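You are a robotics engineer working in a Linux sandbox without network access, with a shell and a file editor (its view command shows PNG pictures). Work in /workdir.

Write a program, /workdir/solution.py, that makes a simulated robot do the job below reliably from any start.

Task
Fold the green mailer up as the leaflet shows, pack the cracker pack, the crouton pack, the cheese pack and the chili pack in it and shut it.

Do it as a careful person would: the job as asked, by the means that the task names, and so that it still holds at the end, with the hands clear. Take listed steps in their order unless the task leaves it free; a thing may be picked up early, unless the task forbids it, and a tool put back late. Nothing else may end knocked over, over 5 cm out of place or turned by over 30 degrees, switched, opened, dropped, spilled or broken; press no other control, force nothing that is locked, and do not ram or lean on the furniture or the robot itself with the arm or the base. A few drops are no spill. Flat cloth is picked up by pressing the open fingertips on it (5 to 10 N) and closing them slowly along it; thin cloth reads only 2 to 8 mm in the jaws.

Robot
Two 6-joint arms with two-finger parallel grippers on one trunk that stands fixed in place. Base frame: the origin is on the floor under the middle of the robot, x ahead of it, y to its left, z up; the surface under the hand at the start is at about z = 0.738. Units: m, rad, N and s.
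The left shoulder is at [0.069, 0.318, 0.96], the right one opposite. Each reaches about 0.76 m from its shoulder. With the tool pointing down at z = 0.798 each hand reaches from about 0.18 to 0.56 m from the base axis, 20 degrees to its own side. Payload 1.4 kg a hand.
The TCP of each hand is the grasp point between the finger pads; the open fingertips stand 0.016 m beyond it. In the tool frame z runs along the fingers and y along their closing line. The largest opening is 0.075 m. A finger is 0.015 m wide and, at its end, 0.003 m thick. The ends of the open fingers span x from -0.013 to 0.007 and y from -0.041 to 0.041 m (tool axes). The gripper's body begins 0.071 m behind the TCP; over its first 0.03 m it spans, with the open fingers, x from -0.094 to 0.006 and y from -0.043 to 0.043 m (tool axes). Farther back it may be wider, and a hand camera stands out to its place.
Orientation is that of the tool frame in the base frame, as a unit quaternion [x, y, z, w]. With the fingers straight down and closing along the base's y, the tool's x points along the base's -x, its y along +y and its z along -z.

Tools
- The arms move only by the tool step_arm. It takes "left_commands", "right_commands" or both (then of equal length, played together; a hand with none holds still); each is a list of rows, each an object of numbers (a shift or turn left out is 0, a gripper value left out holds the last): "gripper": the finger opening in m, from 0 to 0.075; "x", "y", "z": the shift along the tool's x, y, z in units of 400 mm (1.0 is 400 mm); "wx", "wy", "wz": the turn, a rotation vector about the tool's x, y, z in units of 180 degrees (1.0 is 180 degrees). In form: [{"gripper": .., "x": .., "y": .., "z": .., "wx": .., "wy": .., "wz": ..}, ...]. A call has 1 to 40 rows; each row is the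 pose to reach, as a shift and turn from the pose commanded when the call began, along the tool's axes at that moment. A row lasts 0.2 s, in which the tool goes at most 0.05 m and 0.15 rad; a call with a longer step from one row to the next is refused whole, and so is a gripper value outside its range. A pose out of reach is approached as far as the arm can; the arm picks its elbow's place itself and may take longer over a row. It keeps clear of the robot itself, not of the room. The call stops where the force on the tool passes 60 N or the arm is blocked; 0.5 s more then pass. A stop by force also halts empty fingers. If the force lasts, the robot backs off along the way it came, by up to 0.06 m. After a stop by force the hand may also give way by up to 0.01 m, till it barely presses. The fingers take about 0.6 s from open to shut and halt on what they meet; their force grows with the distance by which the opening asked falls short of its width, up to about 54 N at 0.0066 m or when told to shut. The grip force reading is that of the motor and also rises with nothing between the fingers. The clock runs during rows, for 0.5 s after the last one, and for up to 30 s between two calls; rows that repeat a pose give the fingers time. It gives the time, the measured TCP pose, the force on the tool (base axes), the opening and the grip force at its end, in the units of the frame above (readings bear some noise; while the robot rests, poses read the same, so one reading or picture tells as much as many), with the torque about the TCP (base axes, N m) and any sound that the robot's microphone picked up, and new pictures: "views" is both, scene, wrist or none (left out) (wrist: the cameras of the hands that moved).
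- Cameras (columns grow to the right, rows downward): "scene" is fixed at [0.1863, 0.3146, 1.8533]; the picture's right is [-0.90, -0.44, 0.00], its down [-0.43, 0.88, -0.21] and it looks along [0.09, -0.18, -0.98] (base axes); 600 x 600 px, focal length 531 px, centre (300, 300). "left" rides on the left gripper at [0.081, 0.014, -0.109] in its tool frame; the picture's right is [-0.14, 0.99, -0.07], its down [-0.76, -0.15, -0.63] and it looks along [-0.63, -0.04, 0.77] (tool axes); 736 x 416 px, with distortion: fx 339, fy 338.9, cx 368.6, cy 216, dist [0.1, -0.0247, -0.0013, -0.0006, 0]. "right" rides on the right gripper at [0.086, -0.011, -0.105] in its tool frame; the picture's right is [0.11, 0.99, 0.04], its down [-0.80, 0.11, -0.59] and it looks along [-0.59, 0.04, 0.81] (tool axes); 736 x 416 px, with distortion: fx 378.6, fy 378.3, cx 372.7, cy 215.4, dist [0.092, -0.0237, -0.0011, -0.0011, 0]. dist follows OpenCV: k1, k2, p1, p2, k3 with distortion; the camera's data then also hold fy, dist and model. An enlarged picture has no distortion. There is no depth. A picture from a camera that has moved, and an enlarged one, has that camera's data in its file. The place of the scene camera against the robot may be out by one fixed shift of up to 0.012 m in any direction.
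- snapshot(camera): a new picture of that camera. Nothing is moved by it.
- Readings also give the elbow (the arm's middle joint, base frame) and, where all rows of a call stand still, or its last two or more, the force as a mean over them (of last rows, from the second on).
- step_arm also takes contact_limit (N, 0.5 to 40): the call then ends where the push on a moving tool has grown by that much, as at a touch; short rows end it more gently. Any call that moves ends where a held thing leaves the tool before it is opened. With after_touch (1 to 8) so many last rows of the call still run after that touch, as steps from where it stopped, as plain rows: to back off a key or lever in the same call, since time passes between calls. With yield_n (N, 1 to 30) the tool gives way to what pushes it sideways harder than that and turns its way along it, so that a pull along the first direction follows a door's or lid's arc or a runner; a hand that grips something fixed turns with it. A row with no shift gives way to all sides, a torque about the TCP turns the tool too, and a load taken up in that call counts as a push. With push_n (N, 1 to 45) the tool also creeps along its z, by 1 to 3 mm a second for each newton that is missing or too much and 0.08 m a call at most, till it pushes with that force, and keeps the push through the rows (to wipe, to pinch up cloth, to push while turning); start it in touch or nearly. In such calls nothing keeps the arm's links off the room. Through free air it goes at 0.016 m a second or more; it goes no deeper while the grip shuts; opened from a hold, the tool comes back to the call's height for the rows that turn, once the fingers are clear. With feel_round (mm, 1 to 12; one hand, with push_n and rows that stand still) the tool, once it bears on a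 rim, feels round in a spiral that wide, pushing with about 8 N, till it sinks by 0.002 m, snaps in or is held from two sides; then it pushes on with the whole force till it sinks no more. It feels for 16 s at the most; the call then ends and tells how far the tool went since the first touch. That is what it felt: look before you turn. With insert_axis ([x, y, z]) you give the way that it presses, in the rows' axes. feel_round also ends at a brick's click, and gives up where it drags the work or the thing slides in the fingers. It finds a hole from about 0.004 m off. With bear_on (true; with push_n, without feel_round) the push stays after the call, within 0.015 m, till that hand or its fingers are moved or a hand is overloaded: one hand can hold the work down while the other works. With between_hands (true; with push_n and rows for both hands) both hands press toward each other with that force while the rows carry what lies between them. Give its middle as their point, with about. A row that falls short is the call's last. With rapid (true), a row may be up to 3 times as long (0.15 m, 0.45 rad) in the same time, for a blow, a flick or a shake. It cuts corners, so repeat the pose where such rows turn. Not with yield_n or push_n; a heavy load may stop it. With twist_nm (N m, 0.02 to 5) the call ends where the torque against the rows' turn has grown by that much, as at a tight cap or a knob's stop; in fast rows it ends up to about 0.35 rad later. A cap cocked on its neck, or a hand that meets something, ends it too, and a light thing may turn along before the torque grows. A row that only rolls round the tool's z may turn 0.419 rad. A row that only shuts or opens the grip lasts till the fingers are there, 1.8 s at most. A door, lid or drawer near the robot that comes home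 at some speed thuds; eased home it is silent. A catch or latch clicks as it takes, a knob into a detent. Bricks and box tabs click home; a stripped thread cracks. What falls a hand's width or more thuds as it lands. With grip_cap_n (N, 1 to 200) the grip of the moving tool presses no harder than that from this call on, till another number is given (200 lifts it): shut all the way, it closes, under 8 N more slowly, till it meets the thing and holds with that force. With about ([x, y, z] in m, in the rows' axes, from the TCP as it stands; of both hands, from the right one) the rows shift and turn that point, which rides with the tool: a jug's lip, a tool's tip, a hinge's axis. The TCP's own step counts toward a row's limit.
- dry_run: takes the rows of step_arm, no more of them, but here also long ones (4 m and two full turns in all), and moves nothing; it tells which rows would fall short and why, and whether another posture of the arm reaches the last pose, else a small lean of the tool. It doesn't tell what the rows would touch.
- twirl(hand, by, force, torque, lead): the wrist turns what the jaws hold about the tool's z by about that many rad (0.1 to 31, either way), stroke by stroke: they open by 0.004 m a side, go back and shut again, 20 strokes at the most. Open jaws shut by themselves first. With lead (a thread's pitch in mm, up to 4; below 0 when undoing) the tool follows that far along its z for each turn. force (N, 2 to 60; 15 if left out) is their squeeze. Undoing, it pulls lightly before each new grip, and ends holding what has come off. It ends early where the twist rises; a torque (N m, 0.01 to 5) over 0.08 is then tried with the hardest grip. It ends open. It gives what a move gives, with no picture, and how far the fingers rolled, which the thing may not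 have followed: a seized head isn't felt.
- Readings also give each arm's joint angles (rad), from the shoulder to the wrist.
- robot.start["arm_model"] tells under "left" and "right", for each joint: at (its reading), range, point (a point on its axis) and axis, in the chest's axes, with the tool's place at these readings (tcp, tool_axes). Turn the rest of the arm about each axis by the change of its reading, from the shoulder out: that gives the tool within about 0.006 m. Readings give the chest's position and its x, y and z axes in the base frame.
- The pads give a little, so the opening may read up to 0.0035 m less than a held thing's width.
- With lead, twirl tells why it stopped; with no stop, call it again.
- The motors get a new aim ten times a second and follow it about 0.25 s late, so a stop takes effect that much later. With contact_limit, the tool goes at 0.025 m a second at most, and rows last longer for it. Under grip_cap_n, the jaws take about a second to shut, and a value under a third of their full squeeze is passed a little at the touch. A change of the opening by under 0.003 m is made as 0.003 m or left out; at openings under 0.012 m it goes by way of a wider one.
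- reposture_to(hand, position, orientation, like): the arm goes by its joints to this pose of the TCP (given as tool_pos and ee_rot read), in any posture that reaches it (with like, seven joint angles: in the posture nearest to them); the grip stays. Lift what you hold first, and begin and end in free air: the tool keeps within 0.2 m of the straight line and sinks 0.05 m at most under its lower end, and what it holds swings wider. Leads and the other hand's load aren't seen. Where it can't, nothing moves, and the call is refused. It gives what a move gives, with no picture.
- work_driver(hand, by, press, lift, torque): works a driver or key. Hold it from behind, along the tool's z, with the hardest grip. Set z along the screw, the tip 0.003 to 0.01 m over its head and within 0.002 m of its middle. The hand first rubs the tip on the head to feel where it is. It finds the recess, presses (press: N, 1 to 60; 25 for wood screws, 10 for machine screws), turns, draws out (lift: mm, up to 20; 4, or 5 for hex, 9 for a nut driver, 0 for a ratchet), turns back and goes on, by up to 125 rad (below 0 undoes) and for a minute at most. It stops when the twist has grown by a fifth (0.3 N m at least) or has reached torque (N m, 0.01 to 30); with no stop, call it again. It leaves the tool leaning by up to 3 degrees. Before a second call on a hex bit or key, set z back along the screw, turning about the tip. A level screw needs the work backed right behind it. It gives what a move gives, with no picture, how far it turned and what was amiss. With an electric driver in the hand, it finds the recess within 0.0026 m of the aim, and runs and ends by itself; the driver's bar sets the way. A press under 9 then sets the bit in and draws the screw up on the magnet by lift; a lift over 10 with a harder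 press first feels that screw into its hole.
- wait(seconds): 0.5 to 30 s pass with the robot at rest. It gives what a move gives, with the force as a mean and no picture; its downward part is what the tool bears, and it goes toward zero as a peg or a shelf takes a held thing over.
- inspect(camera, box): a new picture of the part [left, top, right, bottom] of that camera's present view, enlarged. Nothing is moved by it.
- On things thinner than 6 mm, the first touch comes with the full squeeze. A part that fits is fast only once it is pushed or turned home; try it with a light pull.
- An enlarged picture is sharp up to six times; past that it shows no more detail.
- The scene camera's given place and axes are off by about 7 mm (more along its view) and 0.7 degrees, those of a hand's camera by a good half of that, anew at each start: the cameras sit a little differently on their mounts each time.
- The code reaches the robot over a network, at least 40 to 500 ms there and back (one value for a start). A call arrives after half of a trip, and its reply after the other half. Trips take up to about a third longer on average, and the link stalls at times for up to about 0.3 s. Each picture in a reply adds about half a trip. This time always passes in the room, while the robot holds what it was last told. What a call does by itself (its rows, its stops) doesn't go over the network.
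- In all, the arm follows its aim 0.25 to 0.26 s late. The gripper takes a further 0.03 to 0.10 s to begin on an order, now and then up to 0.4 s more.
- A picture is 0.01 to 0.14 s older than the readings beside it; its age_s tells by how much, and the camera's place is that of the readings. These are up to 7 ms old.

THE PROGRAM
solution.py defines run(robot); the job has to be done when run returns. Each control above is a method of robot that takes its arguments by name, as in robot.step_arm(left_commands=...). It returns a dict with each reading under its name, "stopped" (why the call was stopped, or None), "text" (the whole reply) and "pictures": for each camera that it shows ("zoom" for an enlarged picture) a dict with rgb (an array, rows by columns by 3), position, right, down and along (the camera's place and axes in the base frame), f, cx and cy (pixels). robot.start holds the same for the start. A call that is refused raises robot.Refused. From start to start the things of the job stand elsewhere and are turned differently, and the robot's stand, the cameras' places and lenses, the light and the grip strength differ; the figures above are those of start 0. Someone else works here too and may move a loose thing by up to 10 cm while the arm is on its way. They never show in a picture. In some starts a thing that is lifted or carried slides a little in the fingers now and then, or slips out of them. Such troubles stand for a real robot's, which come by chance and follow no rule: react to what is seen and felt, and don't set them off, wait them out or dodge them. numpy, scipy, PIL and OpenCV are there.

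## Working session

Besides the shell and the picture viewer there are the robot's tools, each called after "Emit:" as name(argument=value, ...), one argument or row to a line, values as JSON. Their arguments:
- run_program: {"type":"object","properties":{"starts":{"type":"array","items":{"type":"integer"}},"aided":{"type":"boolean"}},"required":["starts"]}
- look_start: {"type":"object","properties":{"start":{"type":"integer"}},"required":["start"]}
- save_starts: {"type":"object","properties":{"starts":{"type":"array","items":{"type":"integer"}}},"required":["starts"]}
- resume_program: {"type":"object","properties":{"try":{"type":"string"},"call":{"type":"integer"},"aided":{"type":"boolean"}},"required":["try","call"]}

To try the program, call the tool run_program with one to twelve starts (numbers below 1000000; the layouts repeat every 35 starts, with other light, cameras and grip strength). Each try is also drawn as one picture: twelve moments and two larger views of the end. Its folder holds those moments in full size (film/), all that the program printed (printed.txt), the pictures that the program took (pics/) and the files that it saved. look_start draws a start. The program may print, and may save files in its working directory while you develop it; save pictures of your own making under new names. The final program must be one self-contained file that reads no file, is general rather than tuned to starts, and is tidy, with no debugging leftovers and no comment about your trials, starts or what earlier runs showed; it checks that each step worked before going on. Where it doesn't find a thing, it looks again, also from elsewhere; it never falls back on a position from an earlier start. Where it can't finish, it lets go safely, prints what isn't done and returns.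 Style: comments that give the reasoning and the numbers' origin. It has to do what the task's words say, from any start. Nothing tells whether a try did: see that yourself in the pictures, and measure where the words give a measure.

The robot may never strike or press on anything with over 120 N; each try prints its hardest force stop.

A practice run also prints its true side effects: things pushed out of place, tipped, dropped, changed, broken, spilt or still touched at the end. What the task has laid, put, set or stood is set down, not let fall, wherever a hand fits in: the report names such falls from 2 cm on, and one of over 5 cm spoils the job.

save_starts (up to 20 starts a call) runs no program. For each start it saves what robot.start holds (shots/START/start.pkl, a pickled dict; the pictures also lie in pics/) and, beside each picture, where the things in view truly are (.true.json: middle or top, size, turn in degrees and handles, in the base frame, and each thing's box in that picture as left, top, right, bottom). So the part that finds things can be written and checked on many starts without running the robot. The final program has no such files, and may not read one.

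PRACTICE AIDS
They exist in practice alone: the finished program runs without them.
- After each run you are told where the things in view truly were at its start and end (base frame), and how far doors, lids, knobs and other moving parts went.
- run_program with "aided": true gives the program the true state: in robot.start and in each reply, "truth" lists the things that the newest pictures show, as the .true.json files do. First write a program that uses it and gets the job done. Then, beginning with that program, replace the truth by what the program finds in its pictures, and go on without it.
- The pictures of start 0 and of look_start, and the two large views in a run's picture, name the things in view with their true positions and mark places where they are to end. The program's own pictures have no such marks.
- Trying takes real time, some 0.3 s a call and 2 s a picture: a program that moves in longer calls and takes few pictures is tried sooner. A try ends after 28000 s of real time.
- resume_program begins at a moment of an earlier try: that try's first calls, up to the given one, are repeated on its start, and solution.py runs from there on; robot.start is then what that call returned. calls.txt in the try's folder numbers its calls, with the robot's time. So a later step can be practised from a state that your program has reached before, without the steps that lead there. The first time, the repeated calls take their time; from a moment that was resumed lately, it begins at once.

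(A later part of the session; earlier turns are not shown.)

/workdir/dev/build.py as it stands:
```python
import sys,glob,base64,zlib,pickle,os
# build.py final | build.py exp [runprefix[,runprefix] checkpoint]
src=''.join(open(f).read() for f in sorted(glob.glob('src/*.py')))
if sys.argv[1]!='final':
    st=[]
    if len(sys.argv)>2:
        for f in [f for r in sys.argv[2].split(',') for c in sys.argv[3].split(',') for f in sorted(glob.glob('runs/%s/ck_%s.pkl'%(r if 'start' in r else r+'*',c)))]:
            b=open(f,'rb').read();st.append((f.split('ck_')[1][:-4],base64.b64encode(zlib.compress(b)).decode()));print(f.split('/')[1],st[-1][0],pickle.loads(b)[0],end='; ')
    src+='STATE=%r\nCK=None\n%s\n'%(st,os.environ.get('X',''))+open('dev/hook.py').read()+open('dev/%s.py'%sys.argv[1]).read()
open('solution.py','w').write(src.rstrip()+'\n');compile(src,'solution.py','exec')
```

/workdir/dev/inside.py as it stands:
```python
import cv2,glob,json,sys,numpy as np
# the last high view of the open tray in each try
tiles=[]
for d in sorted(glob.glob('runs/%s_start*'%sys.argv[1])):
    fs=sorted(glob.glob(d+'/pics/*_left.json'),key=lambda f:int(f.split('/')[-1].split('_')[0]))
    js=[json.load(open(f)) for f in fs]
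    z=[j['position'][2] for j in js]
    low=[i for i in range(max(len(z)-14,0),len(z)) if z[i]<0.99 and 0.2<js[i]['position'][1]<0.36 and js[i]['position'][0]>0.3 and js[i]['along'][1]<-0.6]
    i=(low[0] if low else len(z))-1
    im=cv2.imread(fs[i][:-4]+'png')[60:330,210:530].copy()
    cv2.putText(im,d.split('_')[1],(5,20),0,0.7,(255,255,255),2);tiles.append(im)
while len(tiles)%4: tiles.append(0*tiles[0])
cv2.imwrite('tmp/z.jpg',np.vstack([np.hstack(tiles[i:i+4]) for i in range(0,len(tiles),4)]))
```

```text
truly, at the start (base frame, m): green mailer middle [0.469, 0.107, 0.741], turned -72.0 degrees; cracker pack middle [0.674, 0.51, 0.749], turned 86.0 degrees; green mailer inside top [0.473, 0.108, 0.742], turned -72.0 degrees; crouton pack middle [0.458, 0.436, 0.749], turned -21.0 degrees; cheese pack middle [0.515, -0.216, 0.748], turned 59.0 degrees; chili pack middle [0.656, -0.097, 0.747], turned -171.0 degrees; dome lid middle [0.367, 0.714, 0.748], turned 103.0 degrees; green mailer left inner wall middle [0.407, 0.301, 0.741], turned to 0.0 degrees (shut 90.0, open 0.0); green mailer left wall top middle [0.417, 0.269, 0.741], turned to 0.0 degrees (shut 90.0, open 0.0); green mailer left front ear middle [0.34, 0.201, 0.741], turned to -0.0 degrees (shut 90.0, open 0.0); green mailer left outer wall middle [0.428, 0.235, 0.741], turned to 0.0 degrees (shut 90.0, open 0.0); dome lid middle [0.482, 0.755, 0.748], turned 119.0 degrees; spoon holder middle [0.227, 0.875, 0.75], turned -78.0 degrees
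truly, at the end (base frame, m): green mailer middle [0.465, -0.01, 0.741], turned -92.0 degrees; green mailer right wall top middle [0.461, -0.11, 0.804], turned to 90.8 degrees (shut 90.0, open 0.0); green mailer left wall top middle [0.468, 0.09, 0.804], turned to 91.0 degrees (shut 90.0, open 0.0); green mailer right lid wing middle [0.462, -0.103, 0.778], turned to 89.0 degrees (shut 90.0, open 0.0); green mailer right outer wall middle [0.461, -0.114, 0.773], turned to 89.6 degrees (shut 90.0, open 0.0); green mailer right inner wall middle [0.461, -0.107, 0.773], turned to 88.6 degrees (shut 90.0, open 0.0); green mailer left lid wing middle [0.468, 0.082, 0.778], turned to 89.0 degrees (shut 90.0, open 0.0); green mailer left outer wall middle [0.468, 0.093, 0.773], turned to 89.6 degrees (shut 90.0, open 0.0); green mailer front wall middle [0.4, -0.008, 0.772], turned to 89.3 degrees (shut 90.0, open 0.0); green mailer left inner wall middle [0.468, 0.086, 0.773], turned to 88.3 degrees (shut 90.0, open 0.0); green mailer tuck flap middle [0.403, -0.008, 0.771], turned to 88.2 degrees (shut 90.0, open 0.0); green mailer lid middle [0.465, -0.01, 0.801], turned to 91.3 degrees (shut 90.0, open 0.0); green mailer back wall middle [0.528, -0.012, 0.772], turned to 90.8 degrees (shut 90.0, open 0.0)
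truly, parts that move: green mailer left inner wall turns from 90 (shut) to 0 (open) degrees: 0 at the start, 0 to 109.9 on the way, 88.3 at the end; green mailer left wall top turns from 90 (shut) to 0 (open) degrees: 0 at the start, 0 to 98.8 on the way, 91 at the end; green mailer left front ear turns from 90 (shut) to 0 (open) degrees: -0 at the start, -3.8 to 156.9 on the way, 89.6 at the end; green mailer left outer wall turns from 90 (shut) to 0 (open) degrees: 0 at the start, 0 to 90.4 on the way, 89.6 at the end; green mailer left back ear turns from 90 (shut) to 0 (open) degrees: 0 at the start, 0 to 157.1 on the way, 89.6 at the end; green mailer front wall turns from 90 (shut) to 0 (open) degrees: 0 at the start, 0 to 136.5 on the way, 89.3 at the end; green mailer right front ear turns from 90 (shut) to 0 (open) degrees: -0 at the start, -3.8 to 163.5 on the way, 89.6 at the end; green mailer left lid wing turns from 90 (shut) to 0 (open) degrees: 0 at the start, 0 to 96.3 on the way, 89 at the end

start 154: the program ran to its end; ended at 1815 s after 868 calls; force stops 0; side effects: none; picture: runs/115_start154/film.png
truly, at the start (base frame, m): green mailer middle [0.285, 0.151, 0.736], turned -93.0 degrees; cracker pack middle [0.416, -0.054, 0.743], turned -130.0 degrees; green mailer inside top [0.289, 0.151, 0.738], turned -93.0 degrees; crouton pack middle [0.522, 0.341, 0.743], turned -112.0 degrees; cheese pack middle [0.371, -0.203, 0.743], turned 131.0 degrees; chili pack middle [0.329, 0.488, 0.742], turned 67.0 degrees; green mailer left outer wall middle [0.293, 0.286, 0.736], turned to 0.0 degrees (shut 90.0, open 0.0); green mailer left wall top middle [0.295, 0.321, 0.736], turned to 0.0 degrees (shut 90.0, open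 0.0); green mailer left back ear middle [0.387, 0.274, 0.736], turned to 0.0 degrees (shut 90.0, open 0.0); green mailer left inner wall middle [0.297, 0.355, 0.736], turned to 0.0 degrees (shut 90.0, open 0.0); green mailer left front ear middle [0.199, 0.285, 0.736], turned to -0.0 degrees (shut 90.0, open 0.0); green mailer back wall middle [0.38, 0.145, 0.736], turned to -0.0 degrees (shut 90.0, open 0.0); green mailer left lid wing middle [0.482, 0.255, 0.736], turned to 0.0 degrees (shut 90.0, open 0.0); green mailer lid middle [0.474, 0.14, 0.736], turned to -0.0 degrees (shut 90.0, open 0.0); green mailer right outer wall middle [0.277, 0.016, 0.736], turned to 0.0 degrees (shut 90.0, open 0.0); green mailer right back ear middle [0.371, 0.017, 0.736], turned to 0.0 degrees (shut 90.0, open 0.0)
truly, at the end (base frame, m): green mailer middle [0.448, -0.02, 0.736], turned -97.0 degrees; green mailer right wall top middle [0.436, -0.119, 0.799], turned to 90.0 degrees (shut 90.0, open 0.0); green mailer right lid wing middle [0.437, -0.111, 0.773], turned to 89.0 degrees (shut 90.0, open 0.0); green mailer right outer wall middle [0.435, -0.122, 0.768], turned to 89.6 degrees (shut 90.0, open 0.0); green mailer right inner wall middle [0.436, -0.115, 0.768], turned to 89.4 degrees (shut 90.0, open 0.0); green mailer left wall top middle [0.461, 0.08, 0.799], turned to 90.4 degrees (shut 90.0, open 0.0); green mailer front wall middle [0.384, -0.012, 0.768], turned to 89.3 degrees (shut 90.0, open 0.0); green mailer tuck flap middle [0.387, -0.012, 0.767], turned to 88.5 degrees (shut 90.0, open 0.0); green mailer lid middle [0.449, -0.02, 0.797], turned to 91.1 degrees (shut 90.0, open 0.0); green mailer left lid wing middle [0.46, 0.072, 0.773], turned to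 89.0 degrees (shut 90.0, open 0.0); green mailer left outer wall middle [0.461, 0.083, 0.768], turned to 89.6 degrees (shut 90.0, open 0.0); green mailer left inner wall middle [0.46, 0.076, 0.768], turned to 89.0 degrees (shut 90.0, open 0.0); green mailer back wall middle [0.511, -0.028, 0.768], turned to 91.0 degrees (shut 90.0, open 0.0)
truly, parts that move: green mailer left outer wall turns from 90 (shut) to 0 (open) degrees: 0 at the start, 0 to 90.4 on the way, 89.6 at the end; green mailer left wall top turns from 90 (shut) to 0 (open) degrees: 0 at the start, 0 to 99 on the way, 90.4 at the end; green mailer left back ear turns from 90 (shut) to 0 (open) degrees: 0 at the start, 0 to 157.2 on the way, 89.6 at the end; green mailer left inner wall turns from 90 (shut) to 0 (open) degrees: 0 at the start, 0 to 109.5 on the way, 89 at the end; green mailer left front ear turns from 90 (shut) to 0 (open) degrees: -0 at the start, -0.2 to 160.6 on the way, 89.6 at the end; green mailer back wall turns from 90 (shut) to 0 (open) degrees: -0 at the start, -0 to 91.3 on the way, 91 at the end; green mailer left lid wing turns from 90 (shut) to 0 (open) degrees: 0 at the start, 0 to 94.6 on the way, 89 at the end; green mailer lid turns from 90 (shut) to 0 (open) degrees: -0 at the start, -2.1 to 91.1 on the way, 91.1 at the end

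start 155: the program ran to its end; ended at 1387 s after 802 calls; force stops 0; side effects: none; picture: runs/115_start155/film.png
truly, at the start (base frame, m): green mailer middle [0.415, 0.097, 0.746], turned -128.0 degrees; cracker pack middle [0.573, -0.245, 0.753], turned 128.0 degrees; green mailer inside top [0.418, 0.094, 0.747], turned -128.0 degrees; crouton pack middle [0.438, 0.47, 0.753], turned 107.0 degrees; cheese pack middle [0.337, -0.187, 0.753], turned 43.0 degrees; chili pack middle [0.673, 0.383, 0.752], turned -27.0 degrees; green mailer right inner wall middle [0.289, -0.064, 0.746], turned to 0.0 degrees (shut 90.0, open 0.0); green mailer right wall top middle [0.31, -0.037, 0.746], turned to 0.0 degrees (shut 90.0, open 0.0); green mailer left front ear middle [0.42, 0.256, 0.746], turned to -0.0 degrees (shut 90.0, open 0.0); green mailer right outer wall middle [0.331, -0.01, 0.746], turned to 0.0 degrees (shut 90.0, open 0.0); green mailer front wall middle [0.34, 0.155, 0.746], turned to 0.0 degrees (shut 90.0, open 0.0); green mailer right front ear middle [0.261, 0.054, 0.746], turned to -0.0 degrees (shut 90.0, open 0.0); green mailer right back ear middle [0.409, -0.063, 0.746], turned to 0.0 degrees (shut 90.0, open 0.0); green mailer left outer wall middle [0.498, 0.203, 0.746], turned to 0.0 degrees (shut 90.0, open 0.0); green mailer left wall top middle [0.52, 0.23, 0.746], turned to 0.0 degrees (shut 90.0, open 0.0); green mailer left inner wall middle [0.541, 0.257, 0.746], turned to 0.0 degrees (shut 90.0, open 0.0)
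truly, at the end (base frame, m): green mailer middle [0.457, -0.014, 0.746], turned -99.0 degrees; green mailer right wall top middle [0.442, -0.113, 0.809], turned to 90.8 degrees (shut 90.0, open 0.0); green mailer right lid wing middle [0.443, -0.106, 0.783], turned to 89.0 degrees (shut 90.0, open 0.0); green mailer right outer wall middle [0.441, -0.117, 0.778], turned to 89.6 degrees (shut 90.0, open 0.0); green mailer right inner wall middle [0.442, -0.11, 0.778], turned to 88.5 degrees (shut 90.0, open 0.0); green mailer left wall top middle [0.473, 0.085, 0.809], turned to 91.1 degrees (shut 90.0, open 0.0); green mailer front wall middle [0.394, -0.004, 0.777], turned to 89.3 degrees (shut 90.0, open 0.0); green mailer tuck flap middle [0.397, -0.005, 0.776], turned to 88.5 degrees (shut 90.0, open 0.0); green mailer left lid wing middle [0.472, 0.077, 0.783], turned to 89.0 degrees (shut 90.0, open 0.0); green mailer left outer wall middle [0.474, 0.088, 0.778], turned to 89.6 degrees (shut 90.0, open 0.0); green mailer lid middle [0.458, -0.014, 0.807], turned to 91.0 degrees (shut 90.0, open 0.0); green mailer left inner wall middle [0.472, 0.081, 0.778], turned to 88.2 degrees (shut 90.0, open 0.0); green mailer back wall middle [0.52, -0.024, 0.778], turned to 91.1 degrees (shut 90.0, open 0.0)
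truly, parts that move: green mailer right inner wall turns from 90 (shut) to 0 (open) degrees: 0 at the start, 0 to 111.1 on the way, 88.5 at the end; green mailer right wall top turns from 90 (shut) to 0 (open) degrees: 0 at the start, 0 to 99 on the way, 90.8 at the end; green mailer left front ear turns from 90 (shut) to 0 (open) degrees: -0 at the start, -0.7 to 162.1 on the way, 89.6 at the end; green mailer right outer wall turns from 90 (shut) to 0 (open) degrees: 0 at the start, 0 to 90.4 on the way, 89.6 at the end; green mailer front wall turns from 90 (shut) to 0 (open) degrees: 0 at the start, 0 to 134.6 on the way, 89.3 at the end; green mailer right front ear turns from 90 (shut) to 0 (open) degrees: -0 at the start, -0.7 to 159.4 on the way, 89.6 at the end; green mailer right back ear turns from 90 (shut) to 0 (open) degrees: 0 at the start, 0 to 157.2 on the way, 89.6 at the end; green mailer left outer wall turns from 90 (shut) to 0 (open) degrees: 0 at the start, 0 to 90.4 on the way, 89.6 at the end

start 156: the program ran to its end; ended at 1408 s after 773 calls; force stops 0; side effects: none; picture: runs/115_start156/film.png
truly, at the start (base frame, m): green mailer middle [0.312, 0.136, 0.74], turned -101.0 degrees; cracker pack middle [0.366, -0.297, 0.747], turned -48.0 degrees; green mailer inside top [0.316, 0.136, 0.741], turned -101.0 degrees; crouton pack middle [0.381, 0.626, 0.747], turned 43.0 degrees; cheese pack middle [0.371, -0.161, 0.747], turned -171.0 degrees; chili pack middle [0.429, 0.488, 0.746], turned 34.0 degrees; green mailer right outer wall middle [0.286, 0.004, 0.74], turned to 0.0 degrees (shut 90.0, open 0.0); green mailer right wall top middle [0.279, -0.03, 0.74], turned to 0.0 degrees (shut 90.0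, open 0.0); green mailer right inner wall middle [0.272, -0.064, 0.74], turned to 0.0 degrees (shut 90.0, open 0.0); green mailer left inner wall middle [0.351, 0.337, 0.74], turned to 0.0 degrees (shut 90.0, open 0.0); green mailer right front ear middle [0.195, 0.028, 0.74], turned to -0.0 degrees (shut 90.0, open 0.0); green mailer right back ear middle [0.379, -0.008, 0.74], turned to 0.0 degrees (shut 90.0, open 0.0); green mailer left wall top middle [0.345, 0.303, 0.74], turned to 0.0 degrees (shut 90.0, open 0.0); green mailer left outer wall middle [0.338, 0.269, 0.74], turned to 0.0 degrees (shut 90.0, open 0.0); green mailer left front ear middle [0.244, 0.281, 0.74], turned to -0.0 degrees (shut 90.0, open 0.0); green mailer front wall middle [0.218, 0.155, 0.74], turned to 0.0 degrees (shut 90.0, open 0.0)
truly, at the end (base frame, m): green mailer middle [0.451, -0.013, 0.74], turned -94.0 degrees; green mailer right wall top middle [0.444, -0.113, 0.803], turned to 93.0 degrees (shut 90.0, open 0.0); green mailer left wall top middle [0.457, 0.087, 0.803], turned to 90.8 degrees (shut 90.0, open 0.0); green mailer right lid wing middle [0.445, -0.105, 0.777], turned to 89.0 degrees (shut 90.0, open 0.0); green mailer right outer wall middle [0.444, -0.116, 0.771], turned to 89.6 degrees (shut 90.0, open 0.0); green mailer right inner wall middle [0.444, -0.109, 0.771], turned to 86.3 degrees (shut 90.0, open 0.0); green mailer left lid wing middle [0.457, 0.079, 0.777], turned to 89.0 degrees (shut 90.0, open 0.0); green mailer left outer wall middle [0.457, 0.09, 0.771], turned to 89.6 degrees (shut 90.0, open 0.0); green mailer front wall middle [0.386, -0.009, 0.771], turned to 89.4 degrees (shut 90.0, open 0.0); green mailer left inner wall middle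 [0.457, 0.083, 0.772], turned to 88.5 degrees (shut 90.0, open 0.0); green mailer tuck flap middle [0.389, -0.009, 0.77], turned to 88.5 degrees (shut 90.0, open 0.0); green mailer lid middle [0.451, -0.013, 0.8], turned to 91.1 degrees (shut 90.0, open 0.0); green mailer back wall middle [0.514, -0.017, 0.771], turned to 91.0 degrees (shut 90.0, open 0.0)
truly, parts that move: green mailer right outer wall turns from 90 (shut) to 0 (open) degrees: 0 at the start, 0 to 90.4 on the way, 89.6 at the end; green mailer right wall top turns from 90 (shut) to 0 (open) degrees: 0 at the start, 0 to 99 on the way, 93 at the end; green mailer right inner wall turns from 90 (shut) to 0 (open) degrees: 0 at the start, 0 to 109.6 on the way, 86.3 at the end; green mailer left inner wall turns from 90 (shut) to 0 (open) degrees: 0 at the start, 0 to 109.9 on the way, 88.5 at the end; green mailer right front ear turns from 90 (shut) to 0 (open) degrees: -0 at the start, -1.6 to 162.5 on the way, 89.6 at the end; green mailer right back ear turns from 90 (shut) to 0 (open) degrees: 0 at the start, 0 to 155.8 on the way, 89.6 at the end; green mailer left wall top turns from 90 (shut) to 0 (open) degrees: 0 at the start, 0 to 99.1 on the way, 90.8 at the end; green mailer left outer wall turns from 90 (shut) to 0 (open) degrees: 0 at the start, 0 to 90.4 on the way, 89.6 at the end

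start 158: the program ran to its end; ended at 1498 s after 837 calls; force stops 0; side effects: none; picture: runs/115_start158/film.png
truly, at the start (base frame, m): green mailer middle [0.3, 0.134, 0.746], turned -110.0 degrees; cracker pack middle [0.409, 0.478, 0.753], turned -153.0 degrees; green mailer inside top [0.304, 0.133, 0.747], turned -110.0 degrees; crouton pack middle [0.243, 0.411, 0.753], turned 7.0 degrees; cheese pack middle [0.297, -0.129, 0.752], turned -26.0 degrees; chili pack middle [0.425, -0.137, 0.753], turned 80.0 degrees; green mailer right outer wall middle [0.254, 0.007, 0.746], turned to 0.0 degrees (shut 90.0, open 0.0); green mailer left inner wall middle [0.37, 0.326, 0.746], turned to 0.0 degrees (shut 90.0, open 0.0); green mailer right wall top middle [0.242, -0.025, 0.746], turned to 0.0 degrees (shut 90.0, open 0.0); green mailer left wall top middle [0.358, 0.294, 0.746], turned to 0.0 degrees (shut 90.0, open 0.0); green mailer right back ear middle [0.345, -0.019, 0.746], turned to 0.0 degrees (shut 90.0, open 0.0); green mailer right inner wall middle [0.23, -0.058, 0.746], turned to 0.0 degrees (shut 90.0, open 0.0); green mailer left outer wall middle [0.346, 0.261, 0.746], turned to 0.0 degrees (shut 90.0, open 0.0); green mailer right front ear middle [0.168, 0.046, 0.746], turned to -0.0 degrees (shut 90.0, open 0.0); green mailer left front ear middle [0.256, 0.287, 0.746], turned to -0.0 degrees (shut 90.0, open 0.0); green mailer left back ear middle [0.433, 0.223, 0.746], turned to 0.0 degrees (shut 90.0, open 0.0)
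truly, at the end (base frame, m): green mailer middle [0.457, -0.007, 0.746], turned -95.0 degrees; green mailer right wall top middle [0.447, -0.107, 0.808], turned to 93.4 degrees (shut 90.0, open 0.0); green mailer left wall top middle [0.466, 0.093, 0.809], turned to 91.2 degrees (shut 90.0, open 0.0); green mailer right lid wing middle [0.448, -0.099, 0.783], turned to 89.0 degrees (shut 90.0, open 0.0); green mailer right outer wall middle [0.447, -0.11, 0.777], turned to 89.6 degrees (shut 90.0, open 0.0); green mailer right inner wall middle [0.448, -0.103, 0.777], turned to 85.9 degrees (shut 90.0, open 0.0); green mailer left lid wing middle [0.465, 0.085, 0.783], turned to 89.0 degrees (shut 90.0, open 0.0); green mailer left outer wall middle [0.466, 0.096, 0.777], turned to 89.6 degrees (shut 90.0, open 0.0); green mailer left inner wall middle [0.466, 0.089, 0.777], turned to 88.1 degrees (shut 90.0, open 0.0); green mailer front wall middle [0.392, -0.001, 0.777], turned to 89.2 degrees (shut 90.0, open 0.0); green mailer tuck flap middle [0.395, -0.001, 0.776], turned to 88.6 degrees (shut 90.0, open 0.0); green mailer lid middle [0.457, -0.007, 0.806], turned to 91.0 degrees (shut 90.0, open 0.0); green mailer back wall middle [0.52, -0.013, 0.777], turned to 91.2 degrees (shut 90.0, open 0.0)
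truly, parts that move: green mailer right outer wall turns from 90 (shut) to 0 (open) degrees: 0 at the start, 0 to 90.4 on the way, 89.6 at the end; green mailer left inner wall turns from 90 (shut) to 0 (open) degrees: 0 at the start, 0 to 111.9 on the way, 88.1 at the end; green mailer right wall top turns from 90 (shut) to 0 (open) degrees: 0 at the start, 0 to 98.9 on the way, 93.4 at the end; green mailer left wall top turns from 90 (shut) to 0 (open) degrees: 0 at the start, 0 to 98.4 on the way, 91.2 at the end; green mailer right back ear turns from 90 (shut) to 0 (open) degrees: 0 at the start, 0 to 154.2 on the way, 89.6 at the end; green mailer right inner wall turns from 90 (shut) to 0 (open) degrees: 0 at the start, 0 to 110 on the way, 85.9 at the end; green mailer left outer wall turns from 90 (shut) to 0 (open) degrees: 0 at the start, 0 to 90.5 on the way, 89.6 at the end; green mailer right front ear turns from 90 (shut) to 0 (open) degrees: -0 at the start, -1.2 to 164.3 on the way, 89.6 at the end

start 159: the program ran to its end; ended at 1445 s after 822 calls; force stops 0; side effects: none; picture: runs/115_start159/film.png
truly, at the start (base frame, m): green mailer middle [0.423, 0.088, 0.738], turned -97.0 degrees; cracker pack middle [0.495, 0.448, 0.745], turned -127.0 degrees; green mailer inside top [0.427, 0.087, 0.74], turned -97.0 degrees; crouton pack middle [0.757, 0.303, 0.745], turned -55.0 degrees; cheese pack middle [0.506, -0.263, 0.745], turned -1.0 degrees; chili pack middle [0.355, -0.306, 0.745], turned 150.0 degrees; green mailer left front ear middle [0.346, 0.227, 0.738], turned to -0.0 degrees (shut 90.0, open 0.0); green mailer left outer wall middle [0.44, 0.221, 0.738], turned to 0.0 degrees (shut 90.0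, open 0.0); green mailer front wall middle [0.328, 0.1, 0.738], turned to 0.0 degrees (shut 90.0, open 0.0); green mailer left wall top middle [0.445, 0.256, 0.738], turned to 0.0 degrees (shut 90.0, open 0.0); green mailer left inner wall middle [0.449, 0.29, 0.738], turned to 0.0 degrees (shut 90.0, open 0.0); green mailer right front ear middle [0.313, -0.028, 0.738], turned to -0.0 degrees (shut 90.0, open 0.0); green mailer left back ear middle [0.533, 0.203, 0.738], turned to 0.0 degrees (shut 90.0, open 0.0); green mailer right inner wall middle [0.396, -0.115, 0.738], turned to 0.0 degrees (shut 90.0, open 0.0); green mailer right wall top middle [0.401, -0.081, 0.738], turned to 0.0 degrees (shut 90.0, open 0.0); green mailer back wall middle [0.518, 0.075, 0.738], turned to -0.0 degrees (shut 90.0, open 0.0)
truly, at the end (base frame, m): green mailer middle [0.461, -0.01, 0.738], turned -96.0 degrees; green mailer right wall top middle [0.451, -0.11, 0.801], turned to 92.9 degrees (shut 90.0, open 0.0); green mailer left wall top middle [0.471, 0.09, 0.801], turned to 90.9 degrees (shut 90.0, open 0.0); green mailer right lid wing middle [0.452, -0.102, 0.776], turned to 89.0 degrees (shut 90.0, open 0.0); green mailer right outer wall middle [0.451, -0.113, 0.77], turned to 89.6 degrees (shut 90.0, open 0.0); green mailer right inner wall middle [0.452, -0.106, 0.77], turned to 86.4 degrees (shut 90.0, open 0.0); green mailer left lid wing middle [0.471, 0.082, 0.776], turned to 89.0 degrees (shut 90.0, open 0.0); green mailer left outer wall middle [0.472, 0.093, 0.77], turned to 89.6 degrees (shut 90.0, open 0.0); green mailer left inner wall middle [0.471, 0.086, 0.77], turned to 88.5 degrees (shut 90.0, open 0.0); green mailer front wall middle [0.397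, -0.004, 0.77], turned to 89.3 degrees (shut 90.0, open 0.0); green mailer tuck flap middle [0.4, -0.004, 0.769], turned to 88.4 degrees (shut 90.0, open 0.0); green mailer lid middle [0.462, -0.01, 0.799], turned to 91.2 degrees (shut 90.0, open 0.0); green mailer back wall middle [0.524, -0.017, 0.77], turned to 91.0 degrees (shut 90.0, open 0.0)
truly, parts that move: green mailer left front ear turns from 90 (shut) to 0 (open) degrees: -0 at the start, -1.3 to 163.5 on the way, 89.6 at the end; green mailer left outer wall turns from 90 (shut) to 0 (open) degrees: 0 at the start, 0 to 90.4 on the way, 89.6 at the end; green mailer front wall turns from 90 (shut) to 0 (open) degrees: 0 at the start, 0 to 134.9 on the way, 89.3 at the end; green mailer left wall top turns from 90 (shut) to 0 (open) degrees: 0 at the start, 0 to 99.1 on the way, 90.9 at the end; green mailer left inner wall turns from 90 (shut) to 0 (open) degrees: 0 at the start, 0 to 104.4 on the way, 88.5 at the end; green mailer right front ear turns from 90 (shut) to 0 (open) degrees: -0 at the start, -1.3 to 161.2 on the way, 89.6 at the end; green mailer left back ear turns from 90 (shut) to 0 (open) degrees: 0 at the start, 0 to 157 on the way, 89.6 at the end; green mailer right inner wall turns from 90 (shut) to 0 (open) degrees: 0 at the start, 0 to 107.9 on the way, 86.4 at the end

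start 176: the program ran to its end; ended at 1604 s after 739 calls; force stops 0; side effects: none; picture: runs/115_start176/film.png
truly, at the start (base frame, m): green mailer middle [0.351, 0.107, 0.749], turned -67.0 degrees; cracker pack middle [0.536, -0.257, 0.756], turned 66.0 degrees; green mailer inside top [0.355, 0.109, 0.751], turned -67.0 degrees; crouton pack middle [0.457, 0.395, 0.756], turned 153.0 degrees; cheese pack middle [0.299, 0.473, 0.756], turned -127.0 degrees; chili pack middle [0.622, 0.021, 0.756], turned 104.0 degrees; green mailer left back ear middle [0.389, 0.262, 0.749], turned to 0.0 degrees (shut 90.0, open 0.0); green mailer left outer wall middle [0.299, 0.232, 0.749], turned to 0.0 degrees (shut 90.0, open 0.0); green mailer left wall top middle [0.286, 0.264, 0.749], turned to 0.0 degrees (shut 90.0, open 0.0); green mailer left inner wall middle [0.273, 0.296, 0.749], turned to 0.0 degrees (shut 90.0, open 0.0); green mailer left lid wing middle [0.483, 0.287, 0.749], turned to 0.0 degrees (shut 90.0, open 0.0); green mailer back wall middle [0.439, 0.144, 0.749], turned to -0.0 degrees (shut 90.0, open 0.0); green mailer left front ear middle [0.215, 0.19, 0.749], turned to -0.0 degrees (shut 90.0, open 0.0); green mailer lid middle [0.526, 0.18, 0.749], turned to 0.0 degrees (shut 90.0, open 0.0); green mailer front wall middle [0.263, 0.071, 0.749], turned to 0.0 degrees (shut 90.0, open 0.0); green mailer tuck flap middle [0.609, 0.214, 0.749], turned to -0.0 degrees (shut 90.0, open 0.0)
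truly, at the end (base frame, m): green mailer middle [0.452, -0.006, 0.749], turned -94.0 degrees; green mailer right wall top middle [0.444, -0.106, 0.812], turned to 91.4 degrees (shut 90.0, open 0.0); green mailer left wall top middle [0.46, 0.094, 0.812], turned to 90.6 degrees (shut 90.0, open 0.0); green mailer right lid wing middle [0.445, -0.098, 0.786], turned to 89.0 degrees (shut 90.0, open 0.0); green mailer right outer wall middle [0.444, -0.109, 0.781], turned to 89.6 degrees (shut 90.0, open 0.0); green mailer right inner wall middle [0.444, -0.102, 0.781], turned to 88.0 degrees (shut 90.0, open 0.0); green mailer left lid wing middle [0.459, 0.086, 0.786], turned to 89.0 degrees (shut 90.0, open 0.0); green mailer left outer wall middle [0.46, 0.097, 0.781], turned to 89.6 degrees (shut 90.0, open 0.0); green mailer left inner wall middle [0.459, 0.09, 0.781], turned to 88.7 degrees (shut 90.0, open 0.0); green mailer front wall middle [0.388, -0.001, 0.781], turned to 89.2 degrees (shut 90.0, open 0.0); green mailer tuck flap middle [0.391, -0.001, 0.78], turned to 88.6 degrees (shut 90.0, open 0.0); green mailer lid middle [0.452, -0.006, 0.81], turned to 91.0 degrees (shut 90.0, open 0.0); green mailer back wall middle [0.515, -0.011, 0.781], turned to 91.1 degrees (shut 90.0, open 0.0)
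truly, parts that move: green mailer left back ear turns from 90 (shut) to 0 (open) degrees: 0 at the start, 0 to 157.1 on the way, 89.6 at the end; green mailer left outer wall turns from 90 (shut) to 0 (open) degrees: 0 at the start, 0 to 90.4 on the way, 89.6 at the end; green mailer left wall top turns from 90 (shut) to 0 (open) degrees: 0 at the start, 0 to 94.2 on the way, 90.6 at the end; green mailer left inner wall turns from 90 (shut) to 0 (open) degrees: 0 at the start, 0 to 108.7 on the way, 88.7 at the end; green mailer left lid wing turns from 90 (shut) to 0 (open) degrees: 0 at the start, 0 to 96.4 on the way, 89 at the end; green mailer back wall turns from 90 (shut) to 0 (open) degrees: -0 at the start, -0 to 91.3 on the way, 91.1 at the end; green mailer left front ear turns from 90 (shut) to 0 (open) degrees: -0 at the start, -0.9 to 159.7 on the way, 89.6 at the end; green mailer lid turns from 90 (shut) to 0 (open) degrees: 0 at the start, -2.4 to 91 on the way, 91 at the end

start 177: the program ran to its end; ended at 1801 s after 898 calls; force stops 0; side effects: none; picture: runs/115_start177/film.png
truly, at the start (base frame, m): green mailer middle [0.499, 0.114, 0.747], turned 137.0 degrees; cracker pack middle [0.418, 0.458, 0.755], turned -18.0 degrees; green mailer inside top [0.496, 0.111, 0.748], turned 137.0 degrees; crouton pack middle [0.552, 0.336, 0.755], turned -85.0 degrees; cheese pack middle [0.576, -0.235, 0.754], turned -65.0 degrees; chili pack middle [0.323, -0.256, 0.753], turned -19.0 degrees; green mailer tuck flap middle [0.307, -0.089, 0.747], turned to -0.0 degrees (shut 90.0, open 0.0); green mailer right lid wing middle [0.284, 0.055, 0.747], turned to 0.0 degrees (shut 90.0, open 0.0); green mailer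 lid middle [0.369, -0.024, 0.747], turned to 0.0 degrees (shut 90.0, open 0.0); green mailer right back ear middle [0.341, 0.134, 0.747], turned to 0.0 degrees (shut 90.0, open 0.0); green mailer right inner wall middle [0.35, 0.254, 0.747], turned to 0.0 degrees (shut 90.0, open 0.0); green mailer back wall middle [0.433, 0.044, 0.747], turned to -0.0 degrees (shut 90.0, open 0.0); green mailer left lid wing middle [0.452, -0.104, 0.747], turned to 0.0 degrees (shut 90.0, open 0.0); green mailer right wall top middle [0.375, 0.23, 0.747], turned to 0.0 degrees (shut 90.0, open 0.0); green mailer right outer wall middle [0.401, 0.207, 0.747], turned to 0.0 degrees (shut 90.0, open 0.0); green mailer left back ear middle [0.527, -0.043, 0.747], turned to 0.0 degrees (shut 90.0, open 0.0)
truly, at the end (base frame, m): green mailer middle [0.456, -0.015, 0.747], turned -93.0 degrees; green mailer right wall top middle [0.451, -0.115, 0.81], turned to 90.6 degrees (shut 90.0, open 0.0); green mailer right lid wing middle [0.451, -0.108, 0.784], turned to 89.0 degrees (shut 90.0, open 0.0); green mailer left wall top middle [0.461, 0.085, 0.81], turned to 90.5 degrees (shut 90.0, open 0.0); green mailer right outer wall middle [0.45, -0.119, 0.779], turned to 89.6 degrees (shut 90.0, open 0.0); green mailer right inner wall middle [0.451, -0.112, 0.779], turned to 88.7 degrees (shut 90.0, open 0.0); green mailer front wall middle [0.391, -0.012, 0.778], turned to 89.3 degrees (shut 90.0, open 0.0); green mailer tuck flap middle [0.395, -0.012, 0.777], turned to 88.3 degrees (shut 90.0, open 0.0); green mailer left lid wing middle [0.461, 0.077, 0.784], turned to 89.0 degrees (shut 90.0, open 0.0); green mailer left outer wall middle [0.461, 0.088, 0.779], turned to 89.6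 degrees (shut 90.0, open 0.0); green mailer left inner wall middle [0.461, 0.081, 0.779], turned to 88.9 degrees (shut 90.0, open 0.0); green mailer lid middle [0.456, -0.015, 0.808], turned to 91.3 degrees (shut 90.0, open 0.0); green mailer back wall middle [0.519, -0.019, 0.779], turned to 90.9 degrees (shut 90.0, open 0.0)
truly, parts that move: green mailer tuck flap turns from 90 (shut) to 0 (open) degrees: -0 at the start, -6.6 to 111.4 on the way, 88.3 at the end; green mailer right lid wing turns from 90 (shut) to 0 (open) degrees: 0 at the start, -0.4 to 94.8 on the way, 89 at the end; green mailer lid turns from 90 (shut) to 0 (open) degrees: 0 at the start, -3.1 to 91.3 on the way, 91.3 at the end; green mailer right back ear turns from 90 (shut) to 0 (open) degrees: 0 at the start, 0 to 153.7 on the way, 89.6 at the end; green mailer right inner wall turns from 90 (shut) to 0 (open) degrees: 0 at the start, 0 to 111.7 on the way, 88.7 at the end; green mailer back wall turns from 90 (shut) to 0 (open) degrees: -0 at the start, -0.2 to 91.3 on the way, 90.9 at the end; green mailer left lid wing turns from 90 (shut) to 0 (open) degrees: 0 at the start, 0 to 94.6 on the way, 89 at the end; green mailer right wall top turns from 90 (shut) to 0 (open) degrees: 0 at the start, 0 to 98.7 on the way, 90.6 at the end

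start 181: the program ran to its end; ended at 1474 s after 848 calls; force stops 0; side effects: none; picture: runs/115_start181/film.png
truly, at the start (base frame, m): green mailer middle [0.36, 0.224, 0.745], turned -65.0 degrees; cracker pack middle [0.341, 0.625, 0.753], turned -138.0 degrees; green mailer inside top [0.364, 0.225, 0.747], turned -65.0 degrees; crouton pack middle [0.45, -0.117, 0.753], turned 95.0 degrees; cheese pack middle [0.394, 0.522, 0.752], turned 158.0 degrees; chili pack middle [0.35, -0.047, 0.752], turned -174.0 degrees; green mailer right front ear middle [0.33, 0.067, 0.745], turned to -0.0 degrees (shut 90.0, open 0.0); green mailer right wall top middle [0.432, 0.07, 0.745], turned to 0.0 degrees (shut 90.0, open 0.0); green mailer right outer wall middle [0.418, 0.102, 0.745], turned to 0.0 degrees (shut 90.0, open 0.0); green mailer left wall top middle [0.288, 0.377, 0.745], turned to 0.0 degrees (shut 90.0, open 0.0); green mailer left outer wall middle [0.302, 0.346, 0.745], turned to 0.0 degrees (shut 90.0, open 0.0); green mailer front wall middle [0.274, 0.183, 0.745], turned to 0.0 degrees (shut 90.0, open 0.0); green mailer right inner wall middle [0.447, 0.039, 0.745], turned to 0.0 degrees (shut 90.0, open 0.0); green mailer left inner wall middle [0.273, 0.408, 0.745], turned to 0.0 degrees (shut 90.0, open 0.0); green mailer left front ear middle [0.22, 0.3, 0.745], turned to -0.0 degrees (shut 90.0, open 0.0); green mailer left back ear middle [0.39, 0.38, 0.745], turned to 0.0 degrees (shut 90.0, open 0.0)
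truly, at the end (base frame, m): green mailer middle [0.46, -0.013, 0.745], turned -95.0 degrees; green mailer right wall top middle [0.451, -0.113, 0.808], turned to 93.8 degrees (shut 90.0, open 0.0); green mailer right lid wing middle [0.452, -0.105, 0.782], turned to 89.0 degrees (shut 90.0, open 0.0); green mailer right outer wall middle [0.45, -0.116, 0.777], turned to 89.6 degrees (shut 90.0, open 0.0); green mailer right inner wall middle [0.451, -0.109, 0.777], turned to 85.5 degrees (shut 90.0, open 0.0); green mailer left wall top middle [0.469, 0.087, 0.808], turned to 90.4 degrees (shut 90.0, open 0.0); green mailer front wall middle [0.396, -0.007, 0.776], turned to 89.4 degrees (shut 90.0, open 0.0); green mailer tuck flap middle [0.399, -0.007, 0.775], turned to 88.3 degrees (shut 90.0, open 0.0); green mailer left lid wing middle [0.468, 0.079, 0.782], turned to 89.0 degrees (shut 90.0, open 0.0); green mailer left outer wall middle [0.469, 0.09, 0.777], turned to 89.6 degrees (shut 90.0, open 0.0); green mailer left inner wall middle [0.468, 0.083, 0.777], turned to 89.0 degrees (shut 90.0, open 0.0); green mailer lid middle [0.46, -0.013, 0.806], turned to 91.3 degrees (shut 90.0, open 0.0); green mailer back wall middle [0.523, -0.019, 0.777], turned to 90.8 degrees (shut 90.0, open 0.0)
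truly, parts that move: green mailer right front ear turns from 90 (shut) to 0 (open) degrees: -0 at the start, -3.1 to 162.4 on the way, 89.6 at the end; green mailer right wall top turns from 90 (shut) to 0 (open) degrees: 0 at the start, 0 to 98.7 on the way, 93.8 at the end; green mailer right outer wall turns from 90 (shut) to 0 (open) degrees: 0 at the start, 0 to 90.4 on the way, 89.6 at the end; green mailer left wall top turns from 90 (shut) to 0 (open) degrees: 0 at the start, 0 to 99.1 on the way, 90.4 at the end; green mailer left outer wall turns from 90 (shut) to 0 (open) degrees: 0 at the start, 0 to 90.4 on the way, 89.6 at the end; green mailer front wall turns from 90 (shut) to 0 (open) degrees: 0 at the start, 0 to 136 on the way, 89.4 at the end; green mailer right inner wall turns from 90 (shut) to 0 (open) degrees: 0 at the start, 0 to 109.9 on the way, 85.5 at the end; green mailer left inner wall turns from 90 (shut) to 0 (open) degrees: 0 at the start, 0 to 109.9 on the way, 89 at the end
```

```bash
cd /workdir && python3 dev/build.py final && wc solution.py && awk 'length>108{print FILENAME": "FNR": "length}' solution.py | head; grep -n -i -E "open\(|debug|trial|start [0-9]|run [0-9]|earlier|truth|imwrite|pickle|np\.load|TODO" solution.py | head -40; cp solution.py tmp/final_B.py
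```

```text
  2328  15331 123190 solution.py
1493:    def look(self, sides=(LEFT, RIGHT), target=None, also=(), earlier=(), **ranges):
1496:        return self.measure([*earlier, *map(self.rig.view, sides)], also, **ranges)
2120:            self.look([LEFT], earlier=self.side_views([LEFT]), lid=(0, 70))
```

```bash
cd /workdir && OMP_NUM_THREADS=1 python3 dev/inside.py 115; ls -la tmp/z.jpg
```

```text
-rw-r--r-- 1 agent agent 296464 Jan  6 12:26 tmp/z.jpg
```

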